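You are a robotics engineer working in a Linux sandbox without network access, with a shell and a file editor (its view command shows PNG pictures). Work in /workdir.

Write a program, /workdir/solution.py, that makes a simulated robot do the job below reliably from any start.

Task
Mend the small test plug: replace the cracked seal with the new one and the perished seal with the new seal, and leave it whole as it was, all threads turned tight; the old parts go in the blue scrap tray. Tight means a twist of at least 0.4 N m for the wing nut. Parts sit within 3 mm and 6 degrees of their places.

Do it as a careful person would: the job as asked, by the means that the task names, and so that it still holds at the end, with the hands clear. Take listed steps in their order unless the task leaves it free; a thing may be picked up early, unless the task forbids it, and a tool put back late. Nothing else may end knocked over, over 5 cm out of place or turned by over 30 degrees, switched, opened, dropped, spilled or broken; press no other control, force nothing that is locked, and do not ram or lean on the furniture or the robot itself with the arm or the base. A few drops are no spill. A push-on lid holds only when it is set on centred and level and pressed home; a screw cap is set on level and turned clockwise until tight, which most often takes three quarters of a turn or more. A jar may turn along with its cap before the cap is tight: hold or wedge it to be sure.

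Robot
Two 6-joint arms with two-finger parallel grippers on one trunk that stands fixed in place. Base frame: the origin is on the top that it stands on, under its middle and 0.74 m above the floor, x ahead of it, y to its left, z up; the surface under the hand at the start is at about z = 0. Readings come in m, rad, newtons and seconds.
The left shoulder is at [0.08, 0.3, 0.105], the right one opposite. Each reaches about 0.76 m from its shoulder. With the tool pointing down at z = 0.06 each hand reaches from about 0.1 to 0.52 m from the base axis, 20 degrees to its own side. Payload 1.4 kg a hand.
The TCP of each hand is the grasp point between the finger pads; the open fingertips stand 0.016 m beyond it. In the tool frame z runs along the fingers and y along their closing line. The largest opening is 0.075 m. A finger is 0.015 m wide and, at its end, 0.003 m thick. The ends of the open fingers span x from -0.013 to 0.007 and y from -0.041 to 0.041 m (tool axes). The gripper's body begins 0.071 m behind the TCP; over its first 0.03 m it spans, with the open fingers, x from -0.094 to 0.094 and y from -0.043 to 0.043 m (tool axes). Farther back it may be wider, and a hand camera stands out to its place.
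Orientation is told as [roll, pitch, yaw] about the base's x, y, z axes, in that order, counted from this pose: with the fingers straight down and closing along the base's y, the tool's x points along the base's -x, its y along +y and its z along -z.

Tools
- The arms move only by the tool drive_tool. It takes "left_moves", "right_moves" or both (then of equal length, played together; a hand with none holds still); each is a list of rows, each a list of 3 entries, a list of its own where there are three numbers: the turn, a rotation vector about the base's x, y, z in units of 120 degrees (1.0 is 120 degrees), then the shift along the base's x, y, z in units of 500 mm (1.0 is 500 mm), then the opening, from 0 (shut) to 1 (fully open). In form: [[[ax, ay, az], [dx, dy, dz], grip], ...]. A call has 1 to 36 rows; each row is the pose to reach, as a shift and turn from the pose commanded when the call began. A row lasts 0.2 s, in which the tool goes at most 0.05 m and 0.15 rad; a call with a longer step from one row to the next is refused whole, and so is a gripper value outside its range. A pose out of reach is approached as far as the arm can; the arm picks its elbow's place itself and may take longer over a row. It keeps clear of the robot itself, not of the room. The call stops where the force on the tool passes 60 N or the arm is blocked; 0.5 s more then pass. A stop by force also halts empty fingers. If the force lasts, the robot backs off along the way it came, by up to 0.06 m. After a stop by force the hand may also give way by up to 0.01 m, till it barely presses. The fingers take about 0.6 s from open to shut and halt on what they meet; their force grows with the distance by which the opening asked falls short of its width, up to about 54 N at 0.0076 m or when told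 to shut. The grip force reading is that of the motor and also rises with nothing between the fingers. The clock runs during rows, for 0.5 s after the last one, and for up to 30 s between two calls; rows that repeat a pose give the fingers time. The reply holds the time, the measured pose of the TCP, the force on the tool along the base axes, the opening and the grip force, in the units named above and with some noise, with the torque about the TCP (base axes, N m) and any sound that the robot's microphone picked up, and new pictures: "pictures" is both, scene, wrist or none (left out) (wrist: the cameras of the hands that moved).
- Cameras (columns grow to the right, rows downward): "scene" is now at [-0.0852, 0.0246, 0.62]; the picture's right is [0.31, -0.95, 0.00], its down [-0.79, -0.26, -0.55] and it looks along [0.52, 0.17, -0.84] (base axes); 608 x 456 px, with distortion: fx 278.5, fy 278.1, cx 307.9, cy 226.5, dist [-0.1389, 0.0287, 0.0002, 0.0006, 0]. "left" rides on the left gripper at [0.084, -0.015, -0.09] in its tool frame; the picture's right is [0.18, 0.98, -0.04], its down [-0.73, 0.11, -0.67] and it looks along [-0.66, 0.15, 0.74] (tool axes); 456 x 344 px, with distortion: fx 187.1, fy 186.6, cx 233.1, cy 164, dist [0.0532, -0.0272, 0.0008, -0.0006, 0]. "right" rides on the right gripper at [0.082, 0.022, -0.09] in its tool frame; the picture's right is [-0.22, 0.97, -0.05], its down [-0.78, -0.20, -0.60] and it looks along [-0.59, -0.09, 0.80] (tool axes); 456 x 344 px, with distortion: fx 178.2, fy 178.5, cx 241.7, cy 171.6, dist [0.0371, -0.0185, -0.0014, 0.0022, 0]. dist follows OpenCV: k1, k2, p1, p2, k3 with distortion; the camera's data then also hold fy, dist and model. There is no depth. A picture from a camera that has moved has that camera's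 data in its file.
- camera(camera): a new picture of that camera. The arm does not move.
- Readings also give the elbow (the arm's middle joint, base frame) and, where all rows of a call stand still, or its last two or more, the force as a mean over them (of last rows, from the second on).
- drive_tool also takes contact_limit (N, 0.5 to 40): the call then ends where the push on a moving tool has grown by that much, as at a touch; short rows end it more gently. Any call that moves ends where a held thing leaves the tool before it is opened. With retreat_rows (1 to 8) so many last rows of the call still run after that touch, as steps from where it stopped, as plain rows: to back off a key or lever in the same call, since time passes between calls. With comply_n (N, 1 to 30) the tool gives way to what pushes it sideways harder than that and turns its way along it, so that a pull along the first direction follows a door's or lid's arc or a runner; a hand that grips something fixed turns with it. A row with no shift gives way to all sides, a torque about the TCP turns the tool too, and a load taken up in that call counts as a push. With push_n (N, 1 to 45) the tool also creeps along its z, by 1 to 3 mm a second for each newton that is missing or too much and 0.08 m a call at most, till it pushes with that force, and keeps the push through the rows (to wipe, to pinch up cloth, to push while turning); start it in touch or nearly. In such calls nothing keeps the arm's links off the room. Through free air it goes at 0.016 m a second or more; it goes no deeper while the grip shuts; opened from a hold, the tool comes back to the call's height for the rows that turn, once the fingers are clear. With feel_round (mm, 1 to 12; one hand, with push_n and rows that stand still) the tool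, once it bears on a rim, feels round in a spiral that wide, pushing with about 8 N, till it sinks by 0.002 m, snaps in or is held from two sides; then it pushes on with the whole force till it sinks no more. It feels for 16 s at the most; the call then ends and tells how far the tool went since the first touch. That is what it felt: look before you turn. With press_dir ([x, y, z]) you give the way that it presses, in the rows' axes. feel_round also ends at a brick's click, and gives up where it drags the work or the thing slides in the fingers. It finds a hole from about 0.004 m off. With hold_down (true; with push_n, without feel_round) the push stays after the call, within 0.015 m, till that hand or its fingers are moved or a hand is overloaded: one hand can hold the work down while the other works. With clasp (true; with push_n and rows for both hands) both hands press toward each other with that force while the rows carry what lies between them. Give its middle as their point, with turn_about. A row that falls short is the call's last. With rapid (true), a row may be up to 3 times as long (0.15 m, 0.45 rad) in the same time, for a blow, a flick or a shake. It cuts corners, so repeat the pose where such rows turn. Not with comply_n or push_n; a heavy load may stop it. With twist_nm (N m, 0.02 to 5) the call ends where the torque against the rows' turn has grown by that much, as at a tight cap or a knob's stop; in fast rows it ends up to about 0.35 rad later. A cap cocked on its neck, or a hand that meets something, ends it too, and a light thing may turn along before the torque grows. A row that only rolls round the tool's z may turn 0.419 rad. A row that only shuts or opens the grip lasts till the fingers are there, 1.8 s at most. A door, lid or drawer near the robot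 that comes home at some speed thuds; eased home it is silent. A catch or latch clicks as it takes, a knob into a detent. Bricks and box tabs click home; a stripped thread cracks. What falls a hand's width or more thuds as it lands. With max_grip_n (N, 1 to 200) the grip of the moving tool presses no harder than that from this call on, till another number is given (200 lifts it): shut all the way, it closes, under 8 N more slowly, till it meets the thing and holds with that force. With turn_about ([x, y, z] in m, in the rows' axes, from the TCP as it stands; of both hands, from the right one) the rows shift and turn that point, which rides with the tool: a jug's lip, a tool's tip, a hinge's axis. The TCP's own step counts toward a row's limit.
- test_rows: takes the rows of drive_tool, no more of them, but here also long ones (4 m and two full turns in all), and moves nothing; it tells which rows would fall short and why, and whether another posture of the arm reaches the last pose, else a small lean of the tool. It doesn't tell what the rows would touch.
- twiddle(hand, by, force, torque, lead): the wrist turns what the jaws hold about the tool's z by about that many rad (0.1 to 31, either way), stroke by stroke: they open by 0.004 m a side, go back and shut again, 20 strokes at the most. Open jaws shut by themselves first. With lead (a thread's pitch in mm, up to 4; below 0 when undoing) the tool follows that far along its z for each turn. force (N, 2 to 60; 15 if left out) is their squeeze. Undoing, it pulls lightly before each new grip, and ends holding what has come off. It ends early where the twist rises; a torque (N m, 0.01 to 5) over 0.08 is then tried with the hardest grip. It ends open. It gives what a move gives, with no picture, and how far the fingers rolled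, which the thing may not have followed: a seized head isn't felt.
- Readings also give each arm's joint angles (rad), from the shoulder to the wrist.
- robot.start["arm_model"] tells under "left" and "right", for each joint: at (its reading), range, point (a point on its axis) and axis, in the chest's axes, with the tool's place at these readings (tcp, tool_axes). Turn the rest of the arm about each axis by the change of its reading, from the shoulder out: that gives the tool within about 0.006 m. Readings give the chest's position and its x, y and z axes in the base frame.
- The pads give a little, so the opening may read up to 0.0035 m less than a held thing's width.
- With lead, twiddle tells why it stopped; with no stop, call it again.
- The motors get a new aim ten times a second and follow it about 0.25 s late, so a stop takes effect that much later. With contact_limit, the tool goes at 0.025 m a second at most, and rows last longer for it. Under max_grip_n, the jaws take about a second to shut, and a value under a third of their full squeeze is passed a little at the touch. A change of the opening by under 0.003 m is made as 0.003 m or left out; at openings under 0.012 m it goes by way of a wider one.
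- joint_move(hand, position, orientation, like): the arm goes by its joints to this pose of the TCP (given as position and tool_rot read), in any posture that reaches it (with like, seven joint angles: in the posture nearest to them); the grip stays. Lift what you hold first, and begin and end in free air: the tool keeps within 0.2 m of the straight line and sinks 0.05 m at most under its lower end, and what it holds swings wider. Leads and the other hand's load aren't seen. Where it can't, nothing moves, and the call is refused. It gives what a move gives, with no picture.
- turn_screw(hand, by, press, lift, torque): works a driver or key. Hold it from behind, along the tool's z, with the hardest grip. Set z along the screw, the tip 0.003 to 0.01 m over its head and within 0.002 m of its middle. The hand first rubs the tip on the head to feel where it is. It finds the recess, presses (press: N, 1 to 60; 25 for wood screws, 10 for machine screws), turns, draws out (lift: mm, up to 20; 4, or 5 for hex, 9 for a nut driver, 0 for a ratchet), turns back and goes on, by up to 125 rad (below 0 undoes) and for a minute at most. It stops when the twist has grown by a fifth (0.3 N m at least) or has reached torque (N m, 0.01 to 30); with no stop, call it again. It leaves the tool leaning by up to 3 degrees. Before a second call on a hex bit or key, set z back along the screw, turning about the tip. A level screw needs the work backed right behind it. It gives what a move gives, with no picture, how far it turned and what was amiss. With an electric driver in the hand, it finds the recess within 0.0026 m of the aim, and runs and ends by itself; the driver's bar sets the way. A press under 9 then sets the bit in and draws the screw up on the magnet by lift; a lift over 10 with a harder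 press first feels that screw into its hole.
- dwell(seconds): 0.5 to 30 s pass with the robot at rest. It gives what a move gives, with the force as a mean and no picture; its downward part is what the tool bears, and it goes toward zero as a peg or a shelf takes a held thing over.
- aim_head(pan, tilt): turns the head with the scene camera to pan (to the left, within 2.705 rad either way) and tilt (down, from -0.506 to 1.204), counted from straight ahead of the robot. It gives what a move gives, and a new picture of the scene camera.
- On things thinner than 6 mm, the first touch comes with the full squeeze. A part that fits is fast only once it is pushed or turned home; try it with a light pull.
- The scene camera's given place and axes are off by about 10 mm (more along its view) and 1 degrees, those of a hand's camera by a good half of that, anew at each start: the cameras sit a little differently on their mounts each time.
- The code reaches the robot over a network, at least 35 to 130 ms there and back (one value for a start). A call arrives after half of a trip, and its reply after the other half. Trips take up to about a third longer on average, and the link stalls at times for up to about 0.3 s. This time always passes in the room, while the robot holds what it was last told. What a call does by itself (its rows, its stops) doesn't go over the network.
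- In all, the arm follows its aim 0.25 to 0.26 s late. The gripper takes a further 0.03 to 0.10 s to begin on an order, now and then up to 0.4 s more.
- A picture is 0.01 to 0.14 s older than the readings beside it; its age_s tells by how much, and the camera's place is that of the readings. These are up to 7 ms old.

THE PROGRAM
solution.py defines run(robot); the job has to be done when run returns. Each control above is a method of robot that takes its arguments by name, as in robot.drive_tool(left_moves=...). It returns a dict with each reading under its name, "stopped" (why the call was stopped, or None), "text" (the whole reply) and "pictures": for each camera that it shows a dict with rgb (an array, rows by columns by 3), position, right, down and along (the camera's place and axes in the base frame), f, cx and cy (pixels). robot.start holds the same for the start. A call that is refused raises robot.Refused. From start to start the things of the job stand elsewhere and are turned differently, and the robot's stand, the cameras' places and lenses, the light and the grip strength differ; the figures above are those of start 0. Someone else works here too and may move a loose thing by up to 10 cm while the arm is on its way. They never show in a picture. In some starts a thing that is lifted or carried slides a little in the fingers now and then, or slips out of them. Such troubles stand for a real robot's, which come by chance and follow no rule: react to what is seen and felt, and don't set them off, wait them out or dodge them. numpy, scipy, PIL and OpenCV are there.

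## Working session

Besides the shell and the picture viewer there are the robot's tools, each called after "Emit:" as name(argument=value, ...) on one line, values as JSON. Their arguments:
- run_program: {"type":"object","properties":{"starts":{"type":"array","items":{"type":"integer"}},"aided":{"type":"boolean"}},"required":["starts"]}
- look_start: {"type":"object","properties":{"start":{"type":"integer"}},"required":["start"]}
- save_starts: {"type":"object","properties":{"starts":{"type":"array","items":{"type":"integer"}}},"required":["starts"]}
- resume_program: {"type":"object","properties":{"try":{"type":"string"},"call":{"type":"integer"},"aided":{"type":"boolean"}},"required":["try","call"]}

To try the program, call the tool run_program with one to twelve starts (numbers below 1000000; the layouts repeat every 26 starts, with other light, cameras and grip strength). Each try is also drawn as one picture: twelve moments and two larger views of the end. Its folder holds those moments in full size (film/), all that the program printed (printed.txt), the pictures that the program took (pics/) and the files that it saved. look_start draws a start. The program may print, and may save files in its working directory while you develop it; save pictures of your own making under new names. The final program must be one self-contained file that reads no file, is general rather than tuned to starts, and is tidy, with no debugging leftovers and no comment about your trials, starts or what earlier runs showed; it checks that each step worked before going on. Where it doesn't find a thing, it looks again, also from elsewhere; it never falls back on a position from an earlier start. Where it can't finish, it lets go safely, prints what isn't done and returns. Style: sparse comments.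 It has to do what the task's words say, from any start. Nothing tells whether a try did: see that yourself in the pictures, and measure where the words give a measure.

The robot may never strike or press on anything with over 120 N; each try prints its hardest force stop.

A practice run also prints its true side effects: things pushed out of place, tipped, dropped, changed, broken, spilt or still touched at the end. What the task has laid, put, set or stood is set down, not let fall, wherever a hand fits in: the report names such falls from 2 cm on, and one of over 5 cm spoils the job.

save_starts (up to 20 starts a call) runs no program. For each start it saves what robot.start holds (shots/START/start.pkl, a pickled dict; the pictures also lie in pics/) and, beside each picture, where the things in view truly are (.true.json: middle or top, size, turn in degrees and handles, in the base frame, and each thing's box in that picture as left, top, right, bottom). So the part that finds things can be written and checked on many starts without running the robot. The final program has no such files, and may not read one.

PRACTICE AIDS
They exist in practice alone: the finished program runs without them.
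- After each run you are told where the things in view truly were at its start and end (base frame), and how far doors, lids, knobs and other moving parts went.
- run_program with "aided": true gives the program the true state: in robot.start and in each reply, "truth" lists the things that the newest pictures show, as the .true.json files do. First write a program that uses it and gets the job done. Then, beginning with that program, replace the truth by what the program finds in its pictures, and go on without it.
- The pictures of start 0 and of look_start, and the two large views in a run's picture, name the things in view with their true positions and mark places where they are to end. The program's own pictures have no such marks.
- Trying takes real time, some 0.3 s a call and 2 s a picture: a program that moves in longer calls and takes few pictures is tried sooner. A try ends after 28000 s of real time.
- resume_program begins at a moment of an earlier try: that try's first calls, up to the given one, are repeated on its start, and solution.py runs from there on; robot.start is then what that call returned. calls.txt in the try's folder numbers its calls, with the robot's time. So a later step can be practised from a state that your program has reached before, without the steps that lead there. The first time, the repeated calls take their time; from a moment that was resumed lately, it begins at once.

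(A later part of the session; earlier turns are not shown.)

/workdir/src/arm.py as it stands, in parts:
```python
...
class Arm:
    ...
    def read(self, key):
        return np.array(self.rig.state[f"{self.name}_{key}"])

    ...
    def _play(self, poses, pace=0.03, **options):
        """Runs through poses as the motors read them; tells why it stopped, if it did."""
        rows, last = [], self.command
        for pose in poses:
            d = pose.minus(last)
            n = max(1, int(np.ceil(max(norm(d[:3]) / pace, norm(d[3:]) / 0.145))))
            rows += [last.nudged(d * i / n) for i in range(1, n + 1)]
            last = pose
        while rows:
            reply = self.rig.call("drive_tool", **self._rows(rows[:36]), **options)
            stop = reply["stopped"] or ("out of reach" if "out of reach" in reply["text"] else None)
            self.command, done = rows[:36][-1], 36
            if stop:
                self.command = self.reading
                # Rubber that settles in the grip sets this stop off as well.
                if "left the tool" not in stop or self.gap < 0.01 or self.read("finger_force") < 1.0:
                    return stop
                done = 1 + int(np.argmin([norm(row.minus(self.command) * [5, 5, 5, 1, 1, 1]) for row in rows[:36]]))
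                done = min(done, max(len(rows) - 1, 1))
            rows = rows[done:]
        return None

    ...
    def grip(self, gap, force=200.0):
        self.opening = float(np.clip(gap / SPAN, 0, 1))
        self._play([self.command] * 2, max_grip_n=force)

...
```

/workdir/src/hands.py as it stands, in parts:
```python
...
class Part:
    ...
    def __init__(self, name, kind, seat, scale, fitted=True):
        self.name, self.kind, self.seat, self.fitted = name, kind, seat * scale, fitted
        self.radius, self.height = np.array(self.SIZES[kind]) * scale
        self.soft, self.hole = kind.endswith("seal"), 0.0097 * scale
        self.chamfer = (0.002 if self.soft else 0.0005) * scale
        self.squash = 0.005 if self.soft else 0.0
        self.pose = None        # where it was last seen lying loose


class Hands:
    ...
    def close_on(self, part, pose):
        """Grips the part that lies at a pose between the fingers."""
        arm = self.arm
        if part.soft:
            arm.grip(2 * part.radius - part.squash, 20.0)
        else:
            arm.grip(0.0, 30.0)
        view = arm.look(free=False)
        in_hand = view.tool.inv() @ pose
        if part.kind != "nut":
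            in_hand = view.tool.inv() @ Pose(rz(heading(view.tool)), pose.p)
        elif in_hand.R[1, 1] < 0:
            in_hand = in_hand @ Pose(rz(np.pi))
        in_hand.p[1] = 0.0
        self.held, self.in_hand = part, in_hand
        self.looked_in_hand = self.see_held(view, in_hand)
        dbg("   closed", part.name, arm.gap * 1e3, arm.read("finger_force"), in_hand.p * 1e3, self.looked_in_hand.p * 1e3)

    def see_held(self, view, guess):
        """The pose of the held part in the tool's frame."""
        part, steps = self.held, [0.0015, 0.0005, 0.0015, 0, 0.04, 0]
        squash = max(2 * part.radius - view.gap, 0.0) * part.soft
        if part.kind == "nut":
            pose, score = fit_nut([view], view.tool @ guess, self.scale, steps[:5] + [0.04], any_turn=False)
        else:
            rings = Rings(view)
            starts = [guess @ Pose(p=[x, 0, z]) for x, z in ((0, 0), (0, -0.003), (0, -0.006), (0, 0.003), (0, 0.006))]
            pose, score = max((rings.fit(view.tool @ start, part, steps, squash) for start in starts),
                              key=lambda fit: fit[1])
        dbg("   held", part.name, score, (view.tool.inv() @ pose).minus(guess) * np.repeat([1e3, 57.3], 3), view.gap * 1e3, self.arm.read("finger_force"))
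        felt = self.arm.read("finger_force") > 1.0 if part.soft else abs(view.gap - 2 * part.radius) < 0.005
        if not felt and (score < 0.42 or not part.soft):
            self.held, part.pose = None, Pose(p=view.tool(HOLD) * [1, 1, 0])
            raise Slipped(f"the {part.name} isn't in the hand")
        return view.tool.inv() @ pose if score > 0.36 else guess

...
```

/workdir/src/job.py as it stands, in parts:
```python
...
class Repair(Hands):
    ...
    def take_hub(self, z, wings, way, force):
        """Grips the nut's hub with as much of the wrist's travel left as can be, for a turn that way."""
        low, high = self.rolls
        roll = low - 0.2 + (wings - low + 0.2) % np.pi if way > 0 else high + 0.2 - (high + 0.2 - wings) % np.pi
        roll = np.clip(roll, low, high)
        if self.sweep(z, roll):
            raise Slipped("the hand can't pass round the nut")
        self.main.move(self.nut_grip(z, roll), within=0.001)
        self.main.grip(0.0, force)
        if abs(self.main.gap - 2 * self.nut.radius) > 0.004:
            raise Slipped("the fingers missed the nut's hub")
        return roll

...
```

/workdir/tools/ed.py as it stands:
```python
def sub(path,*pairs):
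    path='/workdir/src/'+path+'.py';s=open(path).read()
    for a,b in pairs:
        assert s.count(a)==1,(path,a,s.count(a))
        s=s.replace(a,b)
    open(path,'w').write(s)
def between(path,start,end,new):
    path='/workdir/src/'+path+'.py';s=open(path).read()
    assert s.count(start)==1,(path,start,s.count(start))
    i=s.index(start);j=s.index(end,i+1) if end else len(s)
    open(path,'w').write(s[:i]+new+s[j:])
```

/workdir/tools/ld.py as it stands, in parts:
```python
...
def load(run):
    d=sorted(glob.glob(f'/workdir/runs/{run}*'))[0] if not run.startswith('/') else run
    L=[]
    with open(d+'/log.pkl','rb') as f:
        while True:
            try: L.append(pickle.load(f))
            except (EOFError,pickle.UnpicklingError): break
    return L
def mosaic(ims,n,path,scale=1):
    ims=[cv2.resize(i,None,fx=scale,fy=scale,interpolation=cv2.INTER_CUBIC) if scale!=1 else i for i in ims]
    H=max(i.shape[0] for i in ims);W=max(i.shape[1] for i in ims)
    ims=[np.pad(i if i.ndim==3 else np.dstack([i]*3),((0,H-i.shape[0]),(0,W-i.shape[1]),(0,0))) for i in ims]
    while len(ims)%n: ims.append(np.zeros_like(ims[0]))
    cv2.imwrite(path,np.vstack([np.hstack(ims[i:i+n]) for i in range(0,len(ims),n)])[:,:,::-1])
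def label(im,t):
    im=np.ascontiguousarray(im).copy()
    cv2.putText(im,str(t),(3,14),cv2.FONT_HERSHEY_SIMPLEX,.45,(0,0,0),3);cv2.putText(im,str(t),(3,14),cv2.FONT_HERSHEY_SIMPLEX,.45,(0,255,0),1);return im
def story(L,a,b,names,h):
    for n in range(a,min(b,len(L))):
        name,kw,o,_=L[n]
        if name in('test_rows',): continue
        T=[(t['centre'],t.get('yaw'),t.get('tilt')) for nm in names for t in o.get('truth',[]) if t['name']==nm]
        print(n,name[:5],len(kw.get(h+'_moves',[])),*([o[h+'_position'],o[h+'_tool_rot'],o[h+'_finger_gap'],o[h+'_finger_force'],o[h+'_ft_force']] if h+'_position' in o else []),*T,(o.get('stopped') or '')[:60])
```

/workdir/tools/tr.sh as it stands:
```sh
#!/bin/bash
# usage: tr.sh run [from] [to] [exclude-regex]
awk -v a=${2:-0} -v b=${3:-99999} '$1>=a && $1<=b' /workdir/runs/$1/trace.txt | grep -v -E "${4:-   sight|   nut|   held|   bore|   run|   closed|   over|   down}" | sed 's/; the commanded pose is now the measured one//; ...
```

View /workdir/runs/019_start18/film.png

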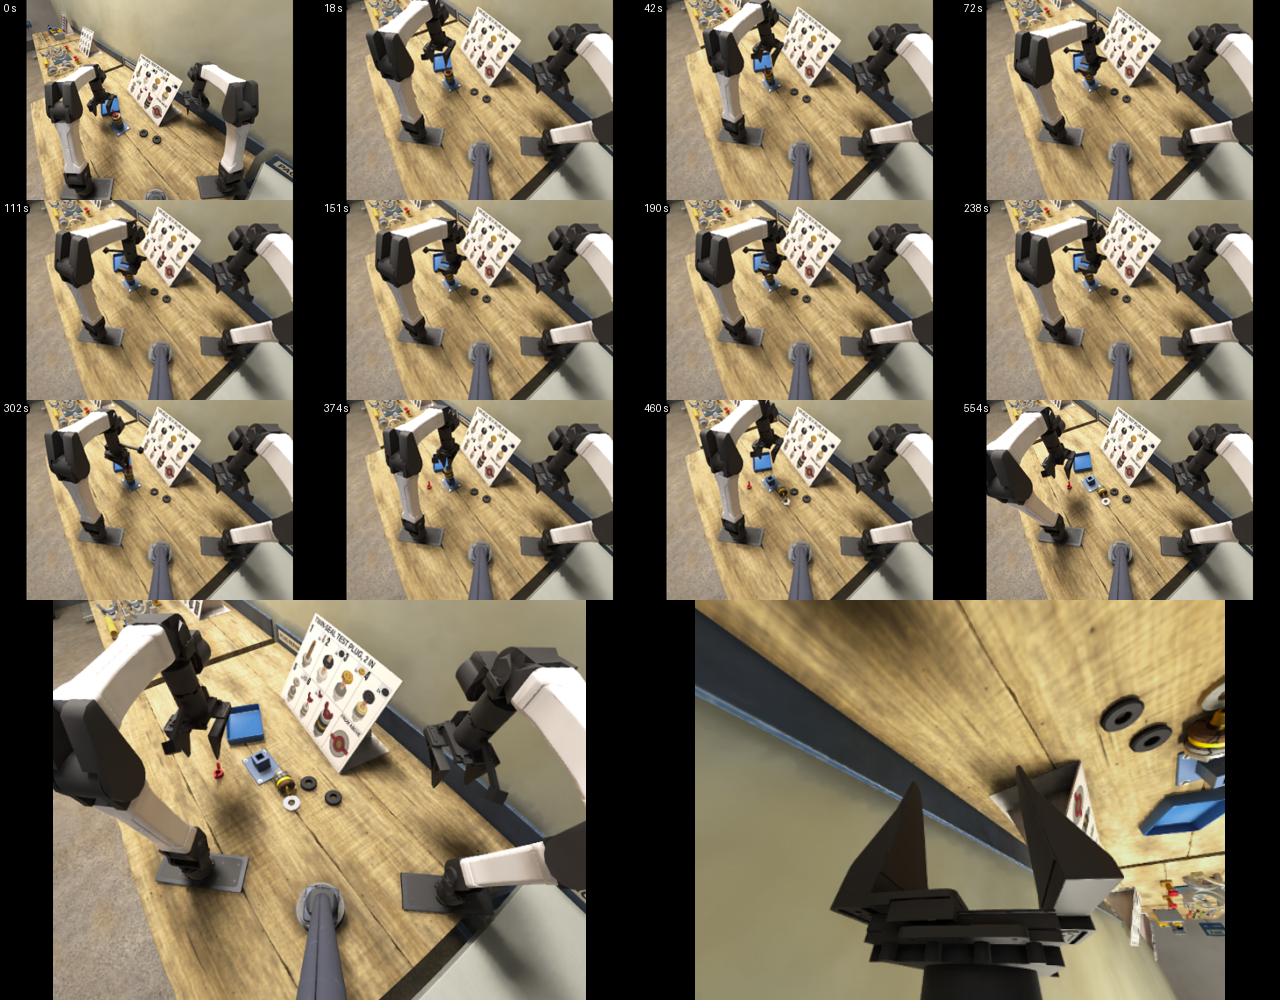

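```bash
cd /workdir && cat > /tmp/a.py <<'EOF'
import sys;sys.path.insert(0,'/workdir/tools')
from ld import *
L=load('019_start18')
story(L,198,210,['pressure plate','test plug body'],'left')
story(L,222,248,['pressure plate','test plug body'],'left')
ns=[201,204,208,225,229,235,242,252]
mosaic([label(L[n][2]['pictures']['left']['rgb'][60:280,110:360],n) for n in ns],4,'/workdir/view/a.png',1.5)
EOF
python3 /tmp/a.py | grep -v camer | cut -c1-200
```

```text
198 drive 1 [0.3912, 0.2075, 0.1043] [0.028, -0.096, -0.253] 0.0749 0.1 [0.2, -0.5, -0.2] ([0.391, 0.216, 0.089], -97.0, 0) ([0.392, 0.216, 0.066], -137.0, 0) 
199 drive 2 [0.3917, 0.2075, 0.1038] [0.033, -0.099, -0.253] 0.0475 26.0 [0.0, -0.8, 0.4] ([0.391, 0.216, 0.089], -97.0, 0) ([0.392, 0.216, 0.066], -137.0, 0) 
200 drive 1 [0.3917, 0.2075, 0.1038] [0.033, -0.099, -0.253] 0.0475 26.5 [0.7, 0.0, 0.1] ([0.391, 0.216, 0.089], -97.0, 0) ([0.392, 0.216, 0.066], -137.0, 0) 
202 drive 4 [0.3922, 0.2073, 0.1129] [0.033, -0.103, -0.253] 0.0475 26.5 [-0.1, 0.2, -1.8] ([0.392, 0.216, 0.098], -97.0, 0) ([0.392, 0.216, 0.066], -137.0, 0) 
203 drive 1 [0.3923, 0.2072, 0.1129] [0.033, -0.103, -0.253] 0.0475 26.4 [-1.3, 0.0, -0.8] ([0.392, 0.216, 0.098], -97.0, 0) ([0.392, 0.216, 0.066], -137.0, 0) 
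205 drive 5 [0.3934, 0.2083, 0.1347] [0.03, -0.114, -0.25] 0.0274 0.0 [1.4, -0.5, 0.8] ([0.391, 0.217, 0.089], -98.0, 0) ([0.391, 0.216, 0.066], -137.0, 0) stopped in row 4 (left hand): the held thing
206 drive 1 [0.3931, 0.2093, 0.1418] [0.03, -0.115, -0.246] 0.0 0.0 [-4.8, 0.9, -1.9] ([0.391, 0.217, 0.089], -98.0, 0) ([0.391, 0.216, 0.066], -137.0, 0) 
207 drive 1 [0.3938, 0.208, 0.1431] [0.028, -0.12, -0.248] 0.0 0.0 [-1.0, 0.2, -0.8] ([0.391, 0.217, 0.089], -98.0, 0) ([0.391, 0.216, 0.066], -137.0, 0) 
209 drive 2 [0.3938, 0.2085, 0.1432] [0.026, -0.119, -0.246] 0.0749 0.1 [-0.2, 0.7, 0.5] ([0.391, 0.217, 0.089], -98.0, 0) ([0.391, 0.216, 0.066], -137.0, 0) 
222 drive 1 [0.3912, 0.2082, 0.1028] [0.031, -0.089, -0.251] 0.0749 0.1 [-0.8, 0.4, -0.5] ([0.391, 0.217, 0.089], -98.0, 0) ([0.391, 0.216, 0.066], -137.0, 0) 
223 drive 2 [0.3918, 0.2085, 0.1047] [0.029, -0.098, -0.255] 0.0475 26.1 [-0.6, 0.6, -0.2] ([0.391, 0.217, 0.09], -98.0, 0) ([0.391, 0.216, 0.066], -137.0, 0) 
224 drive 1 [0.3918, 0.2085, 0.1047] [0.029, -0.098, -0.255] 0.0475 26.0 [-0.2, 0.4, -0.2] ([0.391, 0.217, 0.09], -98.0, 0) ([0.391, 0.216, 0.066], -137.0, 0) 
226 drive 4 [0.3919, 0.2085, 0.1151] [0.03, -0.099, -0.253] 0.0148 27.3 [-0.6, -0.4, -0.1] ([0.392, 0.216, 0.089], -97.0, 0) ([0.392, 0.216, 0.066], -137.0, 0) stopped in row 4 (left hand): the held t
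227 drive 1 [0.392, 0.2085, 0.1154] [0.03, -0.099, -0.253] 0.0148 26.9 [1.7, -0.5, 0.4] ([0.392, 0.216, 0.089], -97.0, 0) ([0.392, 0.216, 0.066], -137.0, 0) 
228 drive 1 [0.3922, 0.2088, 0.1152] [0.03, -0.099, -0.253] 0.0148 26.6 [0.8, -0.8, 0.9] ([0.392, 0.216, 0.089], -97.0, 0) ([0.392, 0.216, 0.066], -137.0, 0) 
230 drive 5 [0.3924, 0.208, 0.1304] [0.032, -0.078, -0.253] 0.0148 27.0 [-0.6, 0.4, -6.5] ([0.393, 0.216, 0.104], -97.0, 1) ([0.392, 0.216, 0.08], -137.0, 1) 
231 drive 1 [0.3926, 0.2084, 0.1337] [0.03, -0.079, -0.253] 0.0148 27.0 [1.5, 0.0, -4.7] ([0.393, 0.216, 0.107], -97.0, 1) ([0.392, 0.216, 0.083], -137.0, 1) 
232 drive 1 [0.3921, 0.208, 0.1362] [0.031, -0.082, -0.255] 0.0148 27.5 [2.6, -0.1, -6.1] ([0.393, 0.216, 0.108], -97.0, 1) ([0.392, 0.216, 0.085], -137.0, 1) 
233 drive 1 [0.3939, 0.2065, 0.1416] [0.033, -0.096, -0.255] 0.0148 27.0 [4.5, -0.7, -4.4] ([0.394, 0.215, 0.114], -97.0, 0) ([0.394, 0.215, 0.09], -137.0, 0) 
234 drive 1 [0.3936, 0.2065, 0.1415] [0.031, -0.096, -0.255] 0.0148 27.1 [1.7, -0.8, -4.5] ([0.394, 0.215, 0.114], -97.0, 0) ([0.394, 0.215, 0.091], -137.0, 0) 
236 drive 2 [0.3912, 0.2084, 0.1499] [0.029, -0.107, -0.253] 0.0749 0.2 [-0.5, -1.0, 0.1] ([0.394, 0.215, 0.109], -97.0, 0) ([0.394, 0.215, 0.085], -137.0, 0) 
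237 drive 1 [0.3914, 0.2082, 0.1501] [0.03, -0.108, -0.253] 0.0749 0.1 [0.5, 1.1, -0.3] ([0.394, 0.215, 0.109], -97.0, 0) ([0.394, 0.215, 0.085], -137.0, 0) 
238 drive 1 [0.3911, 0.2085, 0.1498] [0.03, -0.106, -0.253] 0.0749 0.0 [0.8, 0.2, 0.0] ([0.394, 0.215, 0.109], -97.0, 0) ([0.394, 0.215, 0.085], -137.0, 0) 
239 drive 2 [0.3911, 0.2083, 0.1497] [0.03, -0.106, -0.253] 0.0749 0.0 [0.1, -0.8, -0.2] ([0.394, 0.215, 0.109], -97.0, 0) ([0.394, 0.215, 0.085], -137.0, 0) 
240 drive 1 [0.3902, 0.208, 0.1434] [0.033, -0.091, -0.253] 0.0749 0.1 [-1.3, 1.2, -0.8] ([0.394, 0.215, 0.109], -97.0, 0) ([0.394, 0.215, 0.085], -137.0, 0) 
241 drive 1 [0.3904, 0.208, 0.1435] [0.031, -0.092, -0.251] 0.0749 0.1 [0.3, -0.6, 0.3] ([0.394, 0.215, 0.109], -97.0, 0) ([0.394, 0.215, 0.085], -137.0, 0) 
243 drive 2 [0.3905, 0.2082, 0.1436] [0.031, -0.092, -0.251] 0.0292 0.1 [0.0, 0.3, -1.2] ([0.394, 0.215, 0.109], -97.0, 0) ([0.394, 0.215, 0.085], -137.0, 0) 
244 drive 1 [0.3905, 0.2082, 0.1436] [0.031, -0.092, -0.251] 0.0292 0.1 [0.1, -1.2, 0.2] ([0.394, 0.215, 0.109], -97.0, 0) ([0.394, 0.215, 0.085], -137.0, 0) 
245 drive 1 [0.3909, 0.2084, 0.143] [0.031, -0.093, -0.25] 0.0292 0.1 [-0.7, -0.1, -0.1] ([0.394, 0.215, 0.109], -97.0, 0) ([0.394, 0.215, 0.085], -137.0, 0) 
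246 drive 8 [0.3877, 0.21, 0.1279] [0.035, -0.122, -0.249] 0.0292 0.0 [1.3, 1.2, 12.9] ([0.391, 0.217, 0.107], -97.0, 3) ([0.392, 0.216, 0.085], -137.0, 4) 
247 drive 2 [0.3842, 0.2023, 0.1185] [-0.002, -0.091, -0.255] 0.0749 1.2 [-2.1, -2.0, 4.5] ([0.381, 0.188, 0.108], -95.0, 30) ([0.385, 0.197, 0.087], -139.0, 24) 
```

View /workdir/view/a.png

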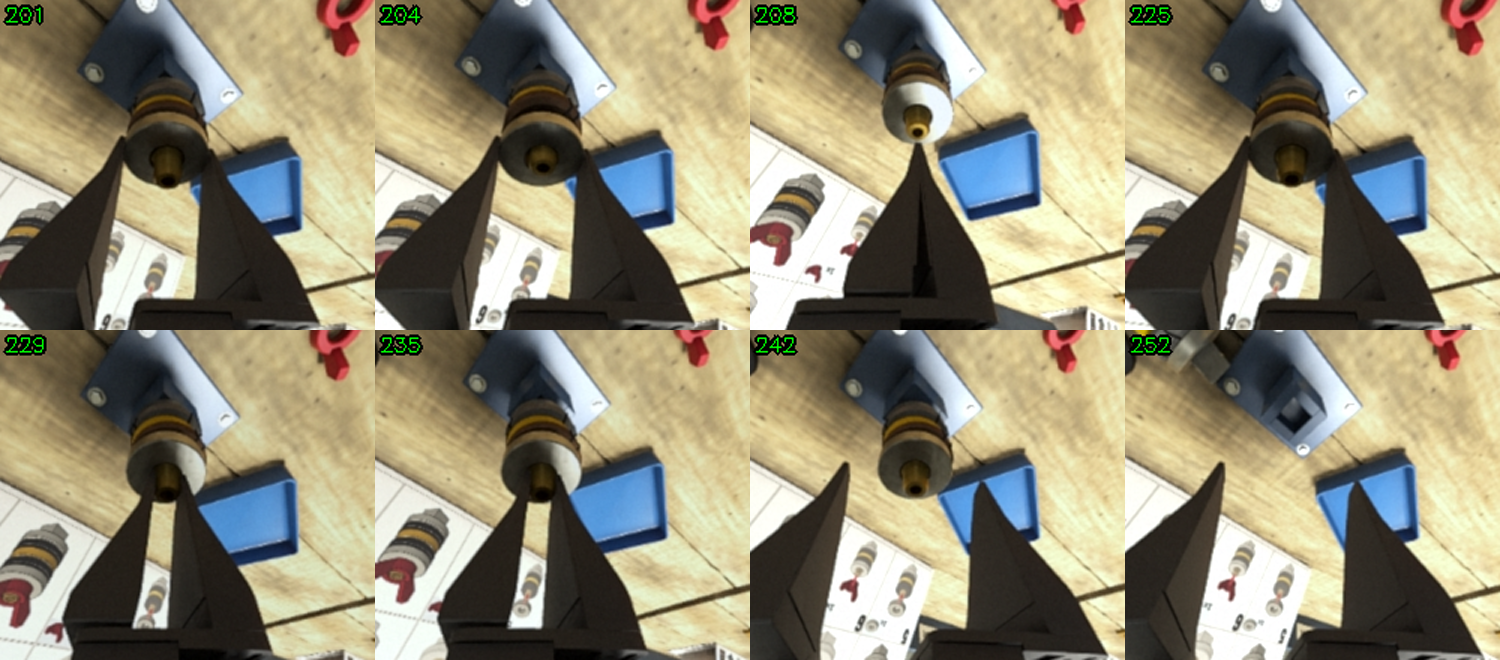

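```bash
cd /workdir && cat > /tmp/e.py <<'EOF'
import sys; sys.path.insert(0,'/workdir/tools')
from ed import *
sub('arm',("self.gap < 0.01 or","self.gap < 0.035 or"))
sub('hands',("""        if part.soft:
            arm.grip(2 * part.radius - part.squash, 20.0)
        else:
            arm.grip(0.0, 30.0)
""","""        arm.grip(part.grip, 20.0 if part.soft else 30.0)
"""),
("        self.squash = 0.005 if self.soft else 0.0\n","        self.grip = 2 * self.radius - (0.005 if self.soft else 0.0095)      # never so narrow as to seize the stem\n"),
("""        felt = self.arm.read("finger_force") > 1.0 if part.soft else abs(view.gap - 2 * part.radius) < 0.005
""","""        felt = self.arm.read("finger_force") > 1.0 and (part.soft or abs(view.gap - 2 * part.radius) < 0.005)
"""))
sub('job',("self.main.grip(0.0, force)","self.main.grip(self.nut.grip, force)"))
EOF
python3 /tmp/e.py; cat > tools/moves.py <<'EOF'
"""When things that should stand still moved."""
import sys;sys.path.insert(0,'/workdir/tools')
from ld import *
for run in sys.argv[1:]:
    L=load(run);last={};steps=[l.split(None,2) for l in open(glob.glob(f'/workdir/runs/{run}')[0]+'/trace.txt') if ' STEP ' in l]
    for n,(name,kw,o,_) in enumerate(L):
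        for t in o.get('truth',[]):
            if t['name'] in('leaflet','blue scrap tray') and 'centre' in t:
                c=np.array(t['centre']);k=t['name']
                if k in last and np.abs(c-last[k][0]).max()>.0015:
                    h='left' if 'left_moves' in kw else 'right'
                    st=[s[2].strip() for s in steps if int(s[0])<=n]
                    print(run,last[k][1],n,k,((c-last[k][0])*1e3).round(),name,len(kw.get(h+'_moves',[])),o.get(h+'_position'),o.get(h+'_tool_rot'),o.get(h+'_finger_gap'),st[-1:] )
                    last[k]=(c,n)
                last[k]=(last.get(k,(c,))[0],n)
EOF
python3 tools/moves.py 019_start17 019_start38 019_start14 019_start19 018_start35 019_start16
```

```text
019_start17 419 420 leaflet [ 2. -3.  0.] drive_tool 2 [0.2885, -0.0196, 0.0176] [0.019, -0.052, -0.955] 0.0451 ['put_on upper new seal']
019_start38 397 398 blue scrap tray [-1. -3.  0.] drive_tool 2 [0.3622, 0.1815, 0.0116] [-0.009, 0.026, -0.438] 0.0616 ['scrap cracked seal']
019_start14 381 382 blue scrap tray [1. 2. 0.] drive_tool 2 [0.564, 0.378, 0.0202] [-0.099, -0.206, 0.913] 0.0483 ['scrap cracked seal']
019_start14 383 384 blue scrap tray [-2.  4.  0.] drive_tool 2 [0.5663, 0.3784, 0.0209] [-0.105, -0.215, 0.915] 0.0602 ['scrap cracked seal']
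019_start19 270 271 blue scrap tray [1. 2. 0.] drive_tool 2 [0.5705, 0.3862, 0.0141] [-0.176, -0.194, 0.89] 0.0475 ['scrap perished seal']
019_start19 271 272 blue scrap tray [2. 1. 0.] drive_tool 2 [0.5735, 0.3866, 0.0144] [-0.187, -0.203, 0.888] 0.0505 ['scrap perished seal']
019_start19 272 273 blue scrap tray [-2.  3.  0.] drive_tool 2 [0.5747, 0.3863, 0.0157] [-0.192, -0.206, 0.89] 0.0597 ['scrap perished seal']
019_start19 334 335 blue scrap tray [3. 1. 0.] drive_tool 1 [0.5918, 0.4531, 0.0177] [0.237, 0.031, -1.108] 0.0437 ['scrap cracked seal']
019_start19 338 339 blue scrap tray [-2. -1.  0.] drive_tool 2 [0.5958, 0.4544, 0.0192] [0.26, 0.033, -1.109] 0.0586 ['scrap cracked seal']
018_start35 261 262 blue scrap tray [-2.  0.  0.] drive_tool 2 [0.5128, 0.3774, 0.0196] [-0.061, -0.021, 1.606] 0.048 ['scrap perished seal']
018_start35 262 263 blue scrap tray [-3.  0.  0.] drive_tool 2 [0.5131, 0.3775, 0.0197] [-0.063, -0.019, 1.607] 0.057 ['scrap perished seal']
019_start16 321 322 blue scrap tray [-1. -2.  0.] drive_tool 2 [0.3744, 0.2625, 0.0133] [0.0, 0.002, -0.143] 0.0586 ['scrap perished seal']
```

```bash
cd /workdir && cat > /tmp/a.py <<'EOF'
import sys;sys.path.insert(0,'/workdir/tools')
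from ld import *
L=load('019_start17')
story(L,405,424,['leaflet'],'left')
ns=[n for n in range(405,426) if L[n][0]=='camera']
ims=[label(L[n][2]['pictures']['left']['rgb'],n) for n in ns[:3]]
ims.append(cv2.resize([L[n][2]['pictures']['scene']['rgb'] for n in range(len(L)) if L[n][0]=='aim_head'][0],(456,344)))
L=load('019_start38')
story(L,388,400,['blue scrap tray','cracked seal'],'left')
ims+=[label(L[n][2]['pictures']['left']['rgb'],n) for n in range(384,404) if L[n][0]=='camera'][-2:]
mosaic(ims,3,'/workdir/view/a.png',1)
print([t for t in L[0][2]['truth'] if 'tray' in t['name']])
EOF
python3 /tmp/a.py | grep -v camer | cut -c1-330; grep -E "tray" runs/019_start38/trace.txt | cut -c1-100; bash tools/tr.sh 019_start17 400 424
```

```text
405 drive 11 [0.3032, -0.0148, 0.0669] [0.012, -0.073, -0.925] 0.0679 0.1 [2.0, -4.1, 0.8] ([0.542, 0.01, 0.136], -137.0, 0) 
406 drive 1 [0.3028, -0.0147, 0.0666] [0.012, -0.071, -0.925] 0.0679 0.1 [0.4, -0.8, 0.5] ([0.542, 0.01, 0.136], -137.0, 0) 
409 drive 2 [0.3028, -0.0147, 0.0666] [0.012, -0.071, -0.925] 0.0679 0.0 [-0.3, -0.3, -0.1] ([0.542, 0.01, 0.136], -137.0, 0) 
410 drive 1 [0.2887, -0.0172, 0.0626] [0.014, -0.065, -0.958] 0.0679 0.0 [2.5, -4.2, 0.5] ([0.542, 0.01, 0.136], -137.0, 0) 
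411 drive 1 [0.2885, -0.0168, 0.0626] [0.012, -0.062, -0.956] 0.0679 0.0 [1.0, -0.4, 0.4] ([0.542, 0.01, 0.136], -137.0, 0) 
413 drive 2 [0.2888, -0.0189, 0.0441] [0.012, -0.079, -0.958] 0.0679 0.1 [0.1, -0.5, 0.3] ([0.542, 0.01, 0.136], -137.0, 0) 
414 drive 3 [0.2883, -0.0192, 0.0242] [0.012, -0.079, -0.958] 0.0679 0.0 [0.2, 0.6, 1.8] ([0.542, 0.01, 0.136], -137.0, 0) 
415 drive 1 [0.2882, -0.0195, 0.0245] [0.014, -0.077, -0.958] 0.0679 0.1 [1.1, -0.9, 1.1] ([0.542, 0.01, 0.136], -137.0, 0) 
416 drive 1 [0.288, -0.0192, 0.0246] [0.012, -0.068, -0.958] 0.0679 0.1 [-2.2, 3.2, 4.6] ([0.542, 0.01, 0.136], -137.0, 0) 
417 drive 1 [0.2889, -0.0199, 0.0216] [0.018, -0.066, -0.949] 0.0679 0.1 [-2.6, 2.3, 4.2] ([0.543, 0.009, 0.136], -137.0, 0) 
418 drive 1 [0.2889, -0.0198, 0.0216] [0.019, -0.066, -0.949] 0.0679 0.1 [-2.0, 2.8, 3.0] ([0.543, 0.009, 0.136], -137.0, 0) 
420 drive 2 [0.2885, -0.0196, 0.0176] [0.019, -0.052, -0.955] 0.0451 3.0 [-1.7, 2.2, 2.2] ([0.544, 0.007, 0.136], -137.0, 0) 
421 drive 1 [0.2885, -0.0195, 0.0177] [0.019, -0.052, -0.955] 0.0451 3.4 [-1.1, 1.2, 3.0] ([0.544, 0.007, 0.136], -137.0, 0) 
423 drive 6 [0.2893, -0.0187, 0.0549] [0.025, -0.056, -0.955] 0.0451 3.0 [0.2, -0.4, -0.1] ([0.544, 0.007, 0.136], -137.0, 0) 
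389 drive 4 [0.364, 0.1816, 0.0588] [-0.007, 0.024, -0.432] 0.0464 4.1 [-0.2, 0.2, 0.6] ([0.346, 0.21, 0.006], -59.0, 0) ([0.363, 0.182, 0.048], None, None) 
390 drive 1 [0.364, 0.1818, 0.059] [-0.007, 0.024, -0.432] 0.0464 4.7 [0.1, 0.0, 0.3] ([0.346, 0.21, 0.006], -59.0, 0) ([0.363, 0.182, 0.048], None, None) 
392 drive 1 [0.364, 0.1818, 0.059] [-0.007, 0.024, -0.432] 0.0464 5.2 [-0.6, 0.1, -0.9] ([0.346, 0.21, 0.006], -59.0, 0) ([0.363, 0.182, 0.048], None, None) 
394 drive 8 [0.3623, 0.1812, 0.0144] [-0.007, 0.026, -0.433] 0.0464 4.5 [0.9, 0.4, 0.2] ([0.346, 0.21, 0.006], -59.0, 0) ([0.362, 0.182, 0.004], None, None) 
395 drive 1 [0.3617, 0.182, 0.0119] [-0.01, 0.032, -0.438] 0.0464 4.6 [-1.3, 0.8, -0.3] ([0.346, 0.21, 0.006], -59.0, 0) ([0.361, 0.182, 0.002], None, None) 
396 drive 2 [0.3623, 0.1813, 0.012] [-0.009, 0.026, -0.438] 0.0492 0.6 [0.3, 0.5, 0.3] ([0.346, 0.21, 0.006], -59.0, 0) ([0.362, 0.182, 0.001], None, None) 
397 drive 2 [0.3621, 0.1815, 0.0116] [-0.009, 0.028, -0.438] 0.0524 0.1 [0.0, 0.2, 0.5] ([0.346, 0.21, 0.006], -59.0, 0) ([0.362, 0.182, 0.001], None, None) 
398 drive 2 [0.3622, 0.1815, 0.0116] [-0.009, 0.026, -0.438] 0.0616 0.3 [-0.2, -0.4, 0.5] ([0.345, 0.207, 0.006], -59.0, 0) ([0.361, 0.178, 0.001], None, None) 
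399 drive 5 [0.3622, 0.1818, 0.0503] [-0.009, 0.037, -0.438] 0.0616 0.2 [0.7, 0.2, -1.3] ([0.345, 0.207, 0.006], -59.0, 0) ([0.361, 0.178, 0.001], None, None) 
[{'name': 'blue scrap tray inside', 'top': [0.346, 0.21, -0.005], 'size': [0.163, 0.114], 'yaw': -59.0}, {'name': 'blue scrap tray', 'centre': [0.346, 0.21, 0.006], 'size': [0.169, 0.12, 0.032], 'yaw': -59.0, 'tilt': 0, 'foot_top_z': [-0.009, 0.022]}]
281    in tray [324.53 211.4    0.  ] [164.5 115. ] [] [([0.346, 0.21, 0.006], -59.0, 0)]
282    tray [33.  -0.   4.5] 0.0 0.675 0.0
297    in tray [324.64 211.33   0.  ] [164.5  114.25] [array([305.14, 236.83,   4.5 ])] [([0.346, 0.
387    in tray [324.81 210.68   0.  ] [164.5  114.25] [array([305.06, 236.68,   4.5 ])] [([0.346, 0.
388    tray [-33.    0.    4.5] 0.0 0.781 0.0
402    in tray [324.46 207.49   0.  ] [164.88 114.62] [array([304.71, 233.49,   4.5 ]), array([340.7
402 on stem yellow spacer [0.59 0.48 0.5 0.44] 0 spacer [-1.2 0.6]
402 STEP put_on upper new seal
403 pick upper new seal left [288. -4.5 0. ] 0.163 0.0 -0.0
408 pick upper new seal left [274.5 -8.25 0. ] 0.135 0.0 -0.0
```

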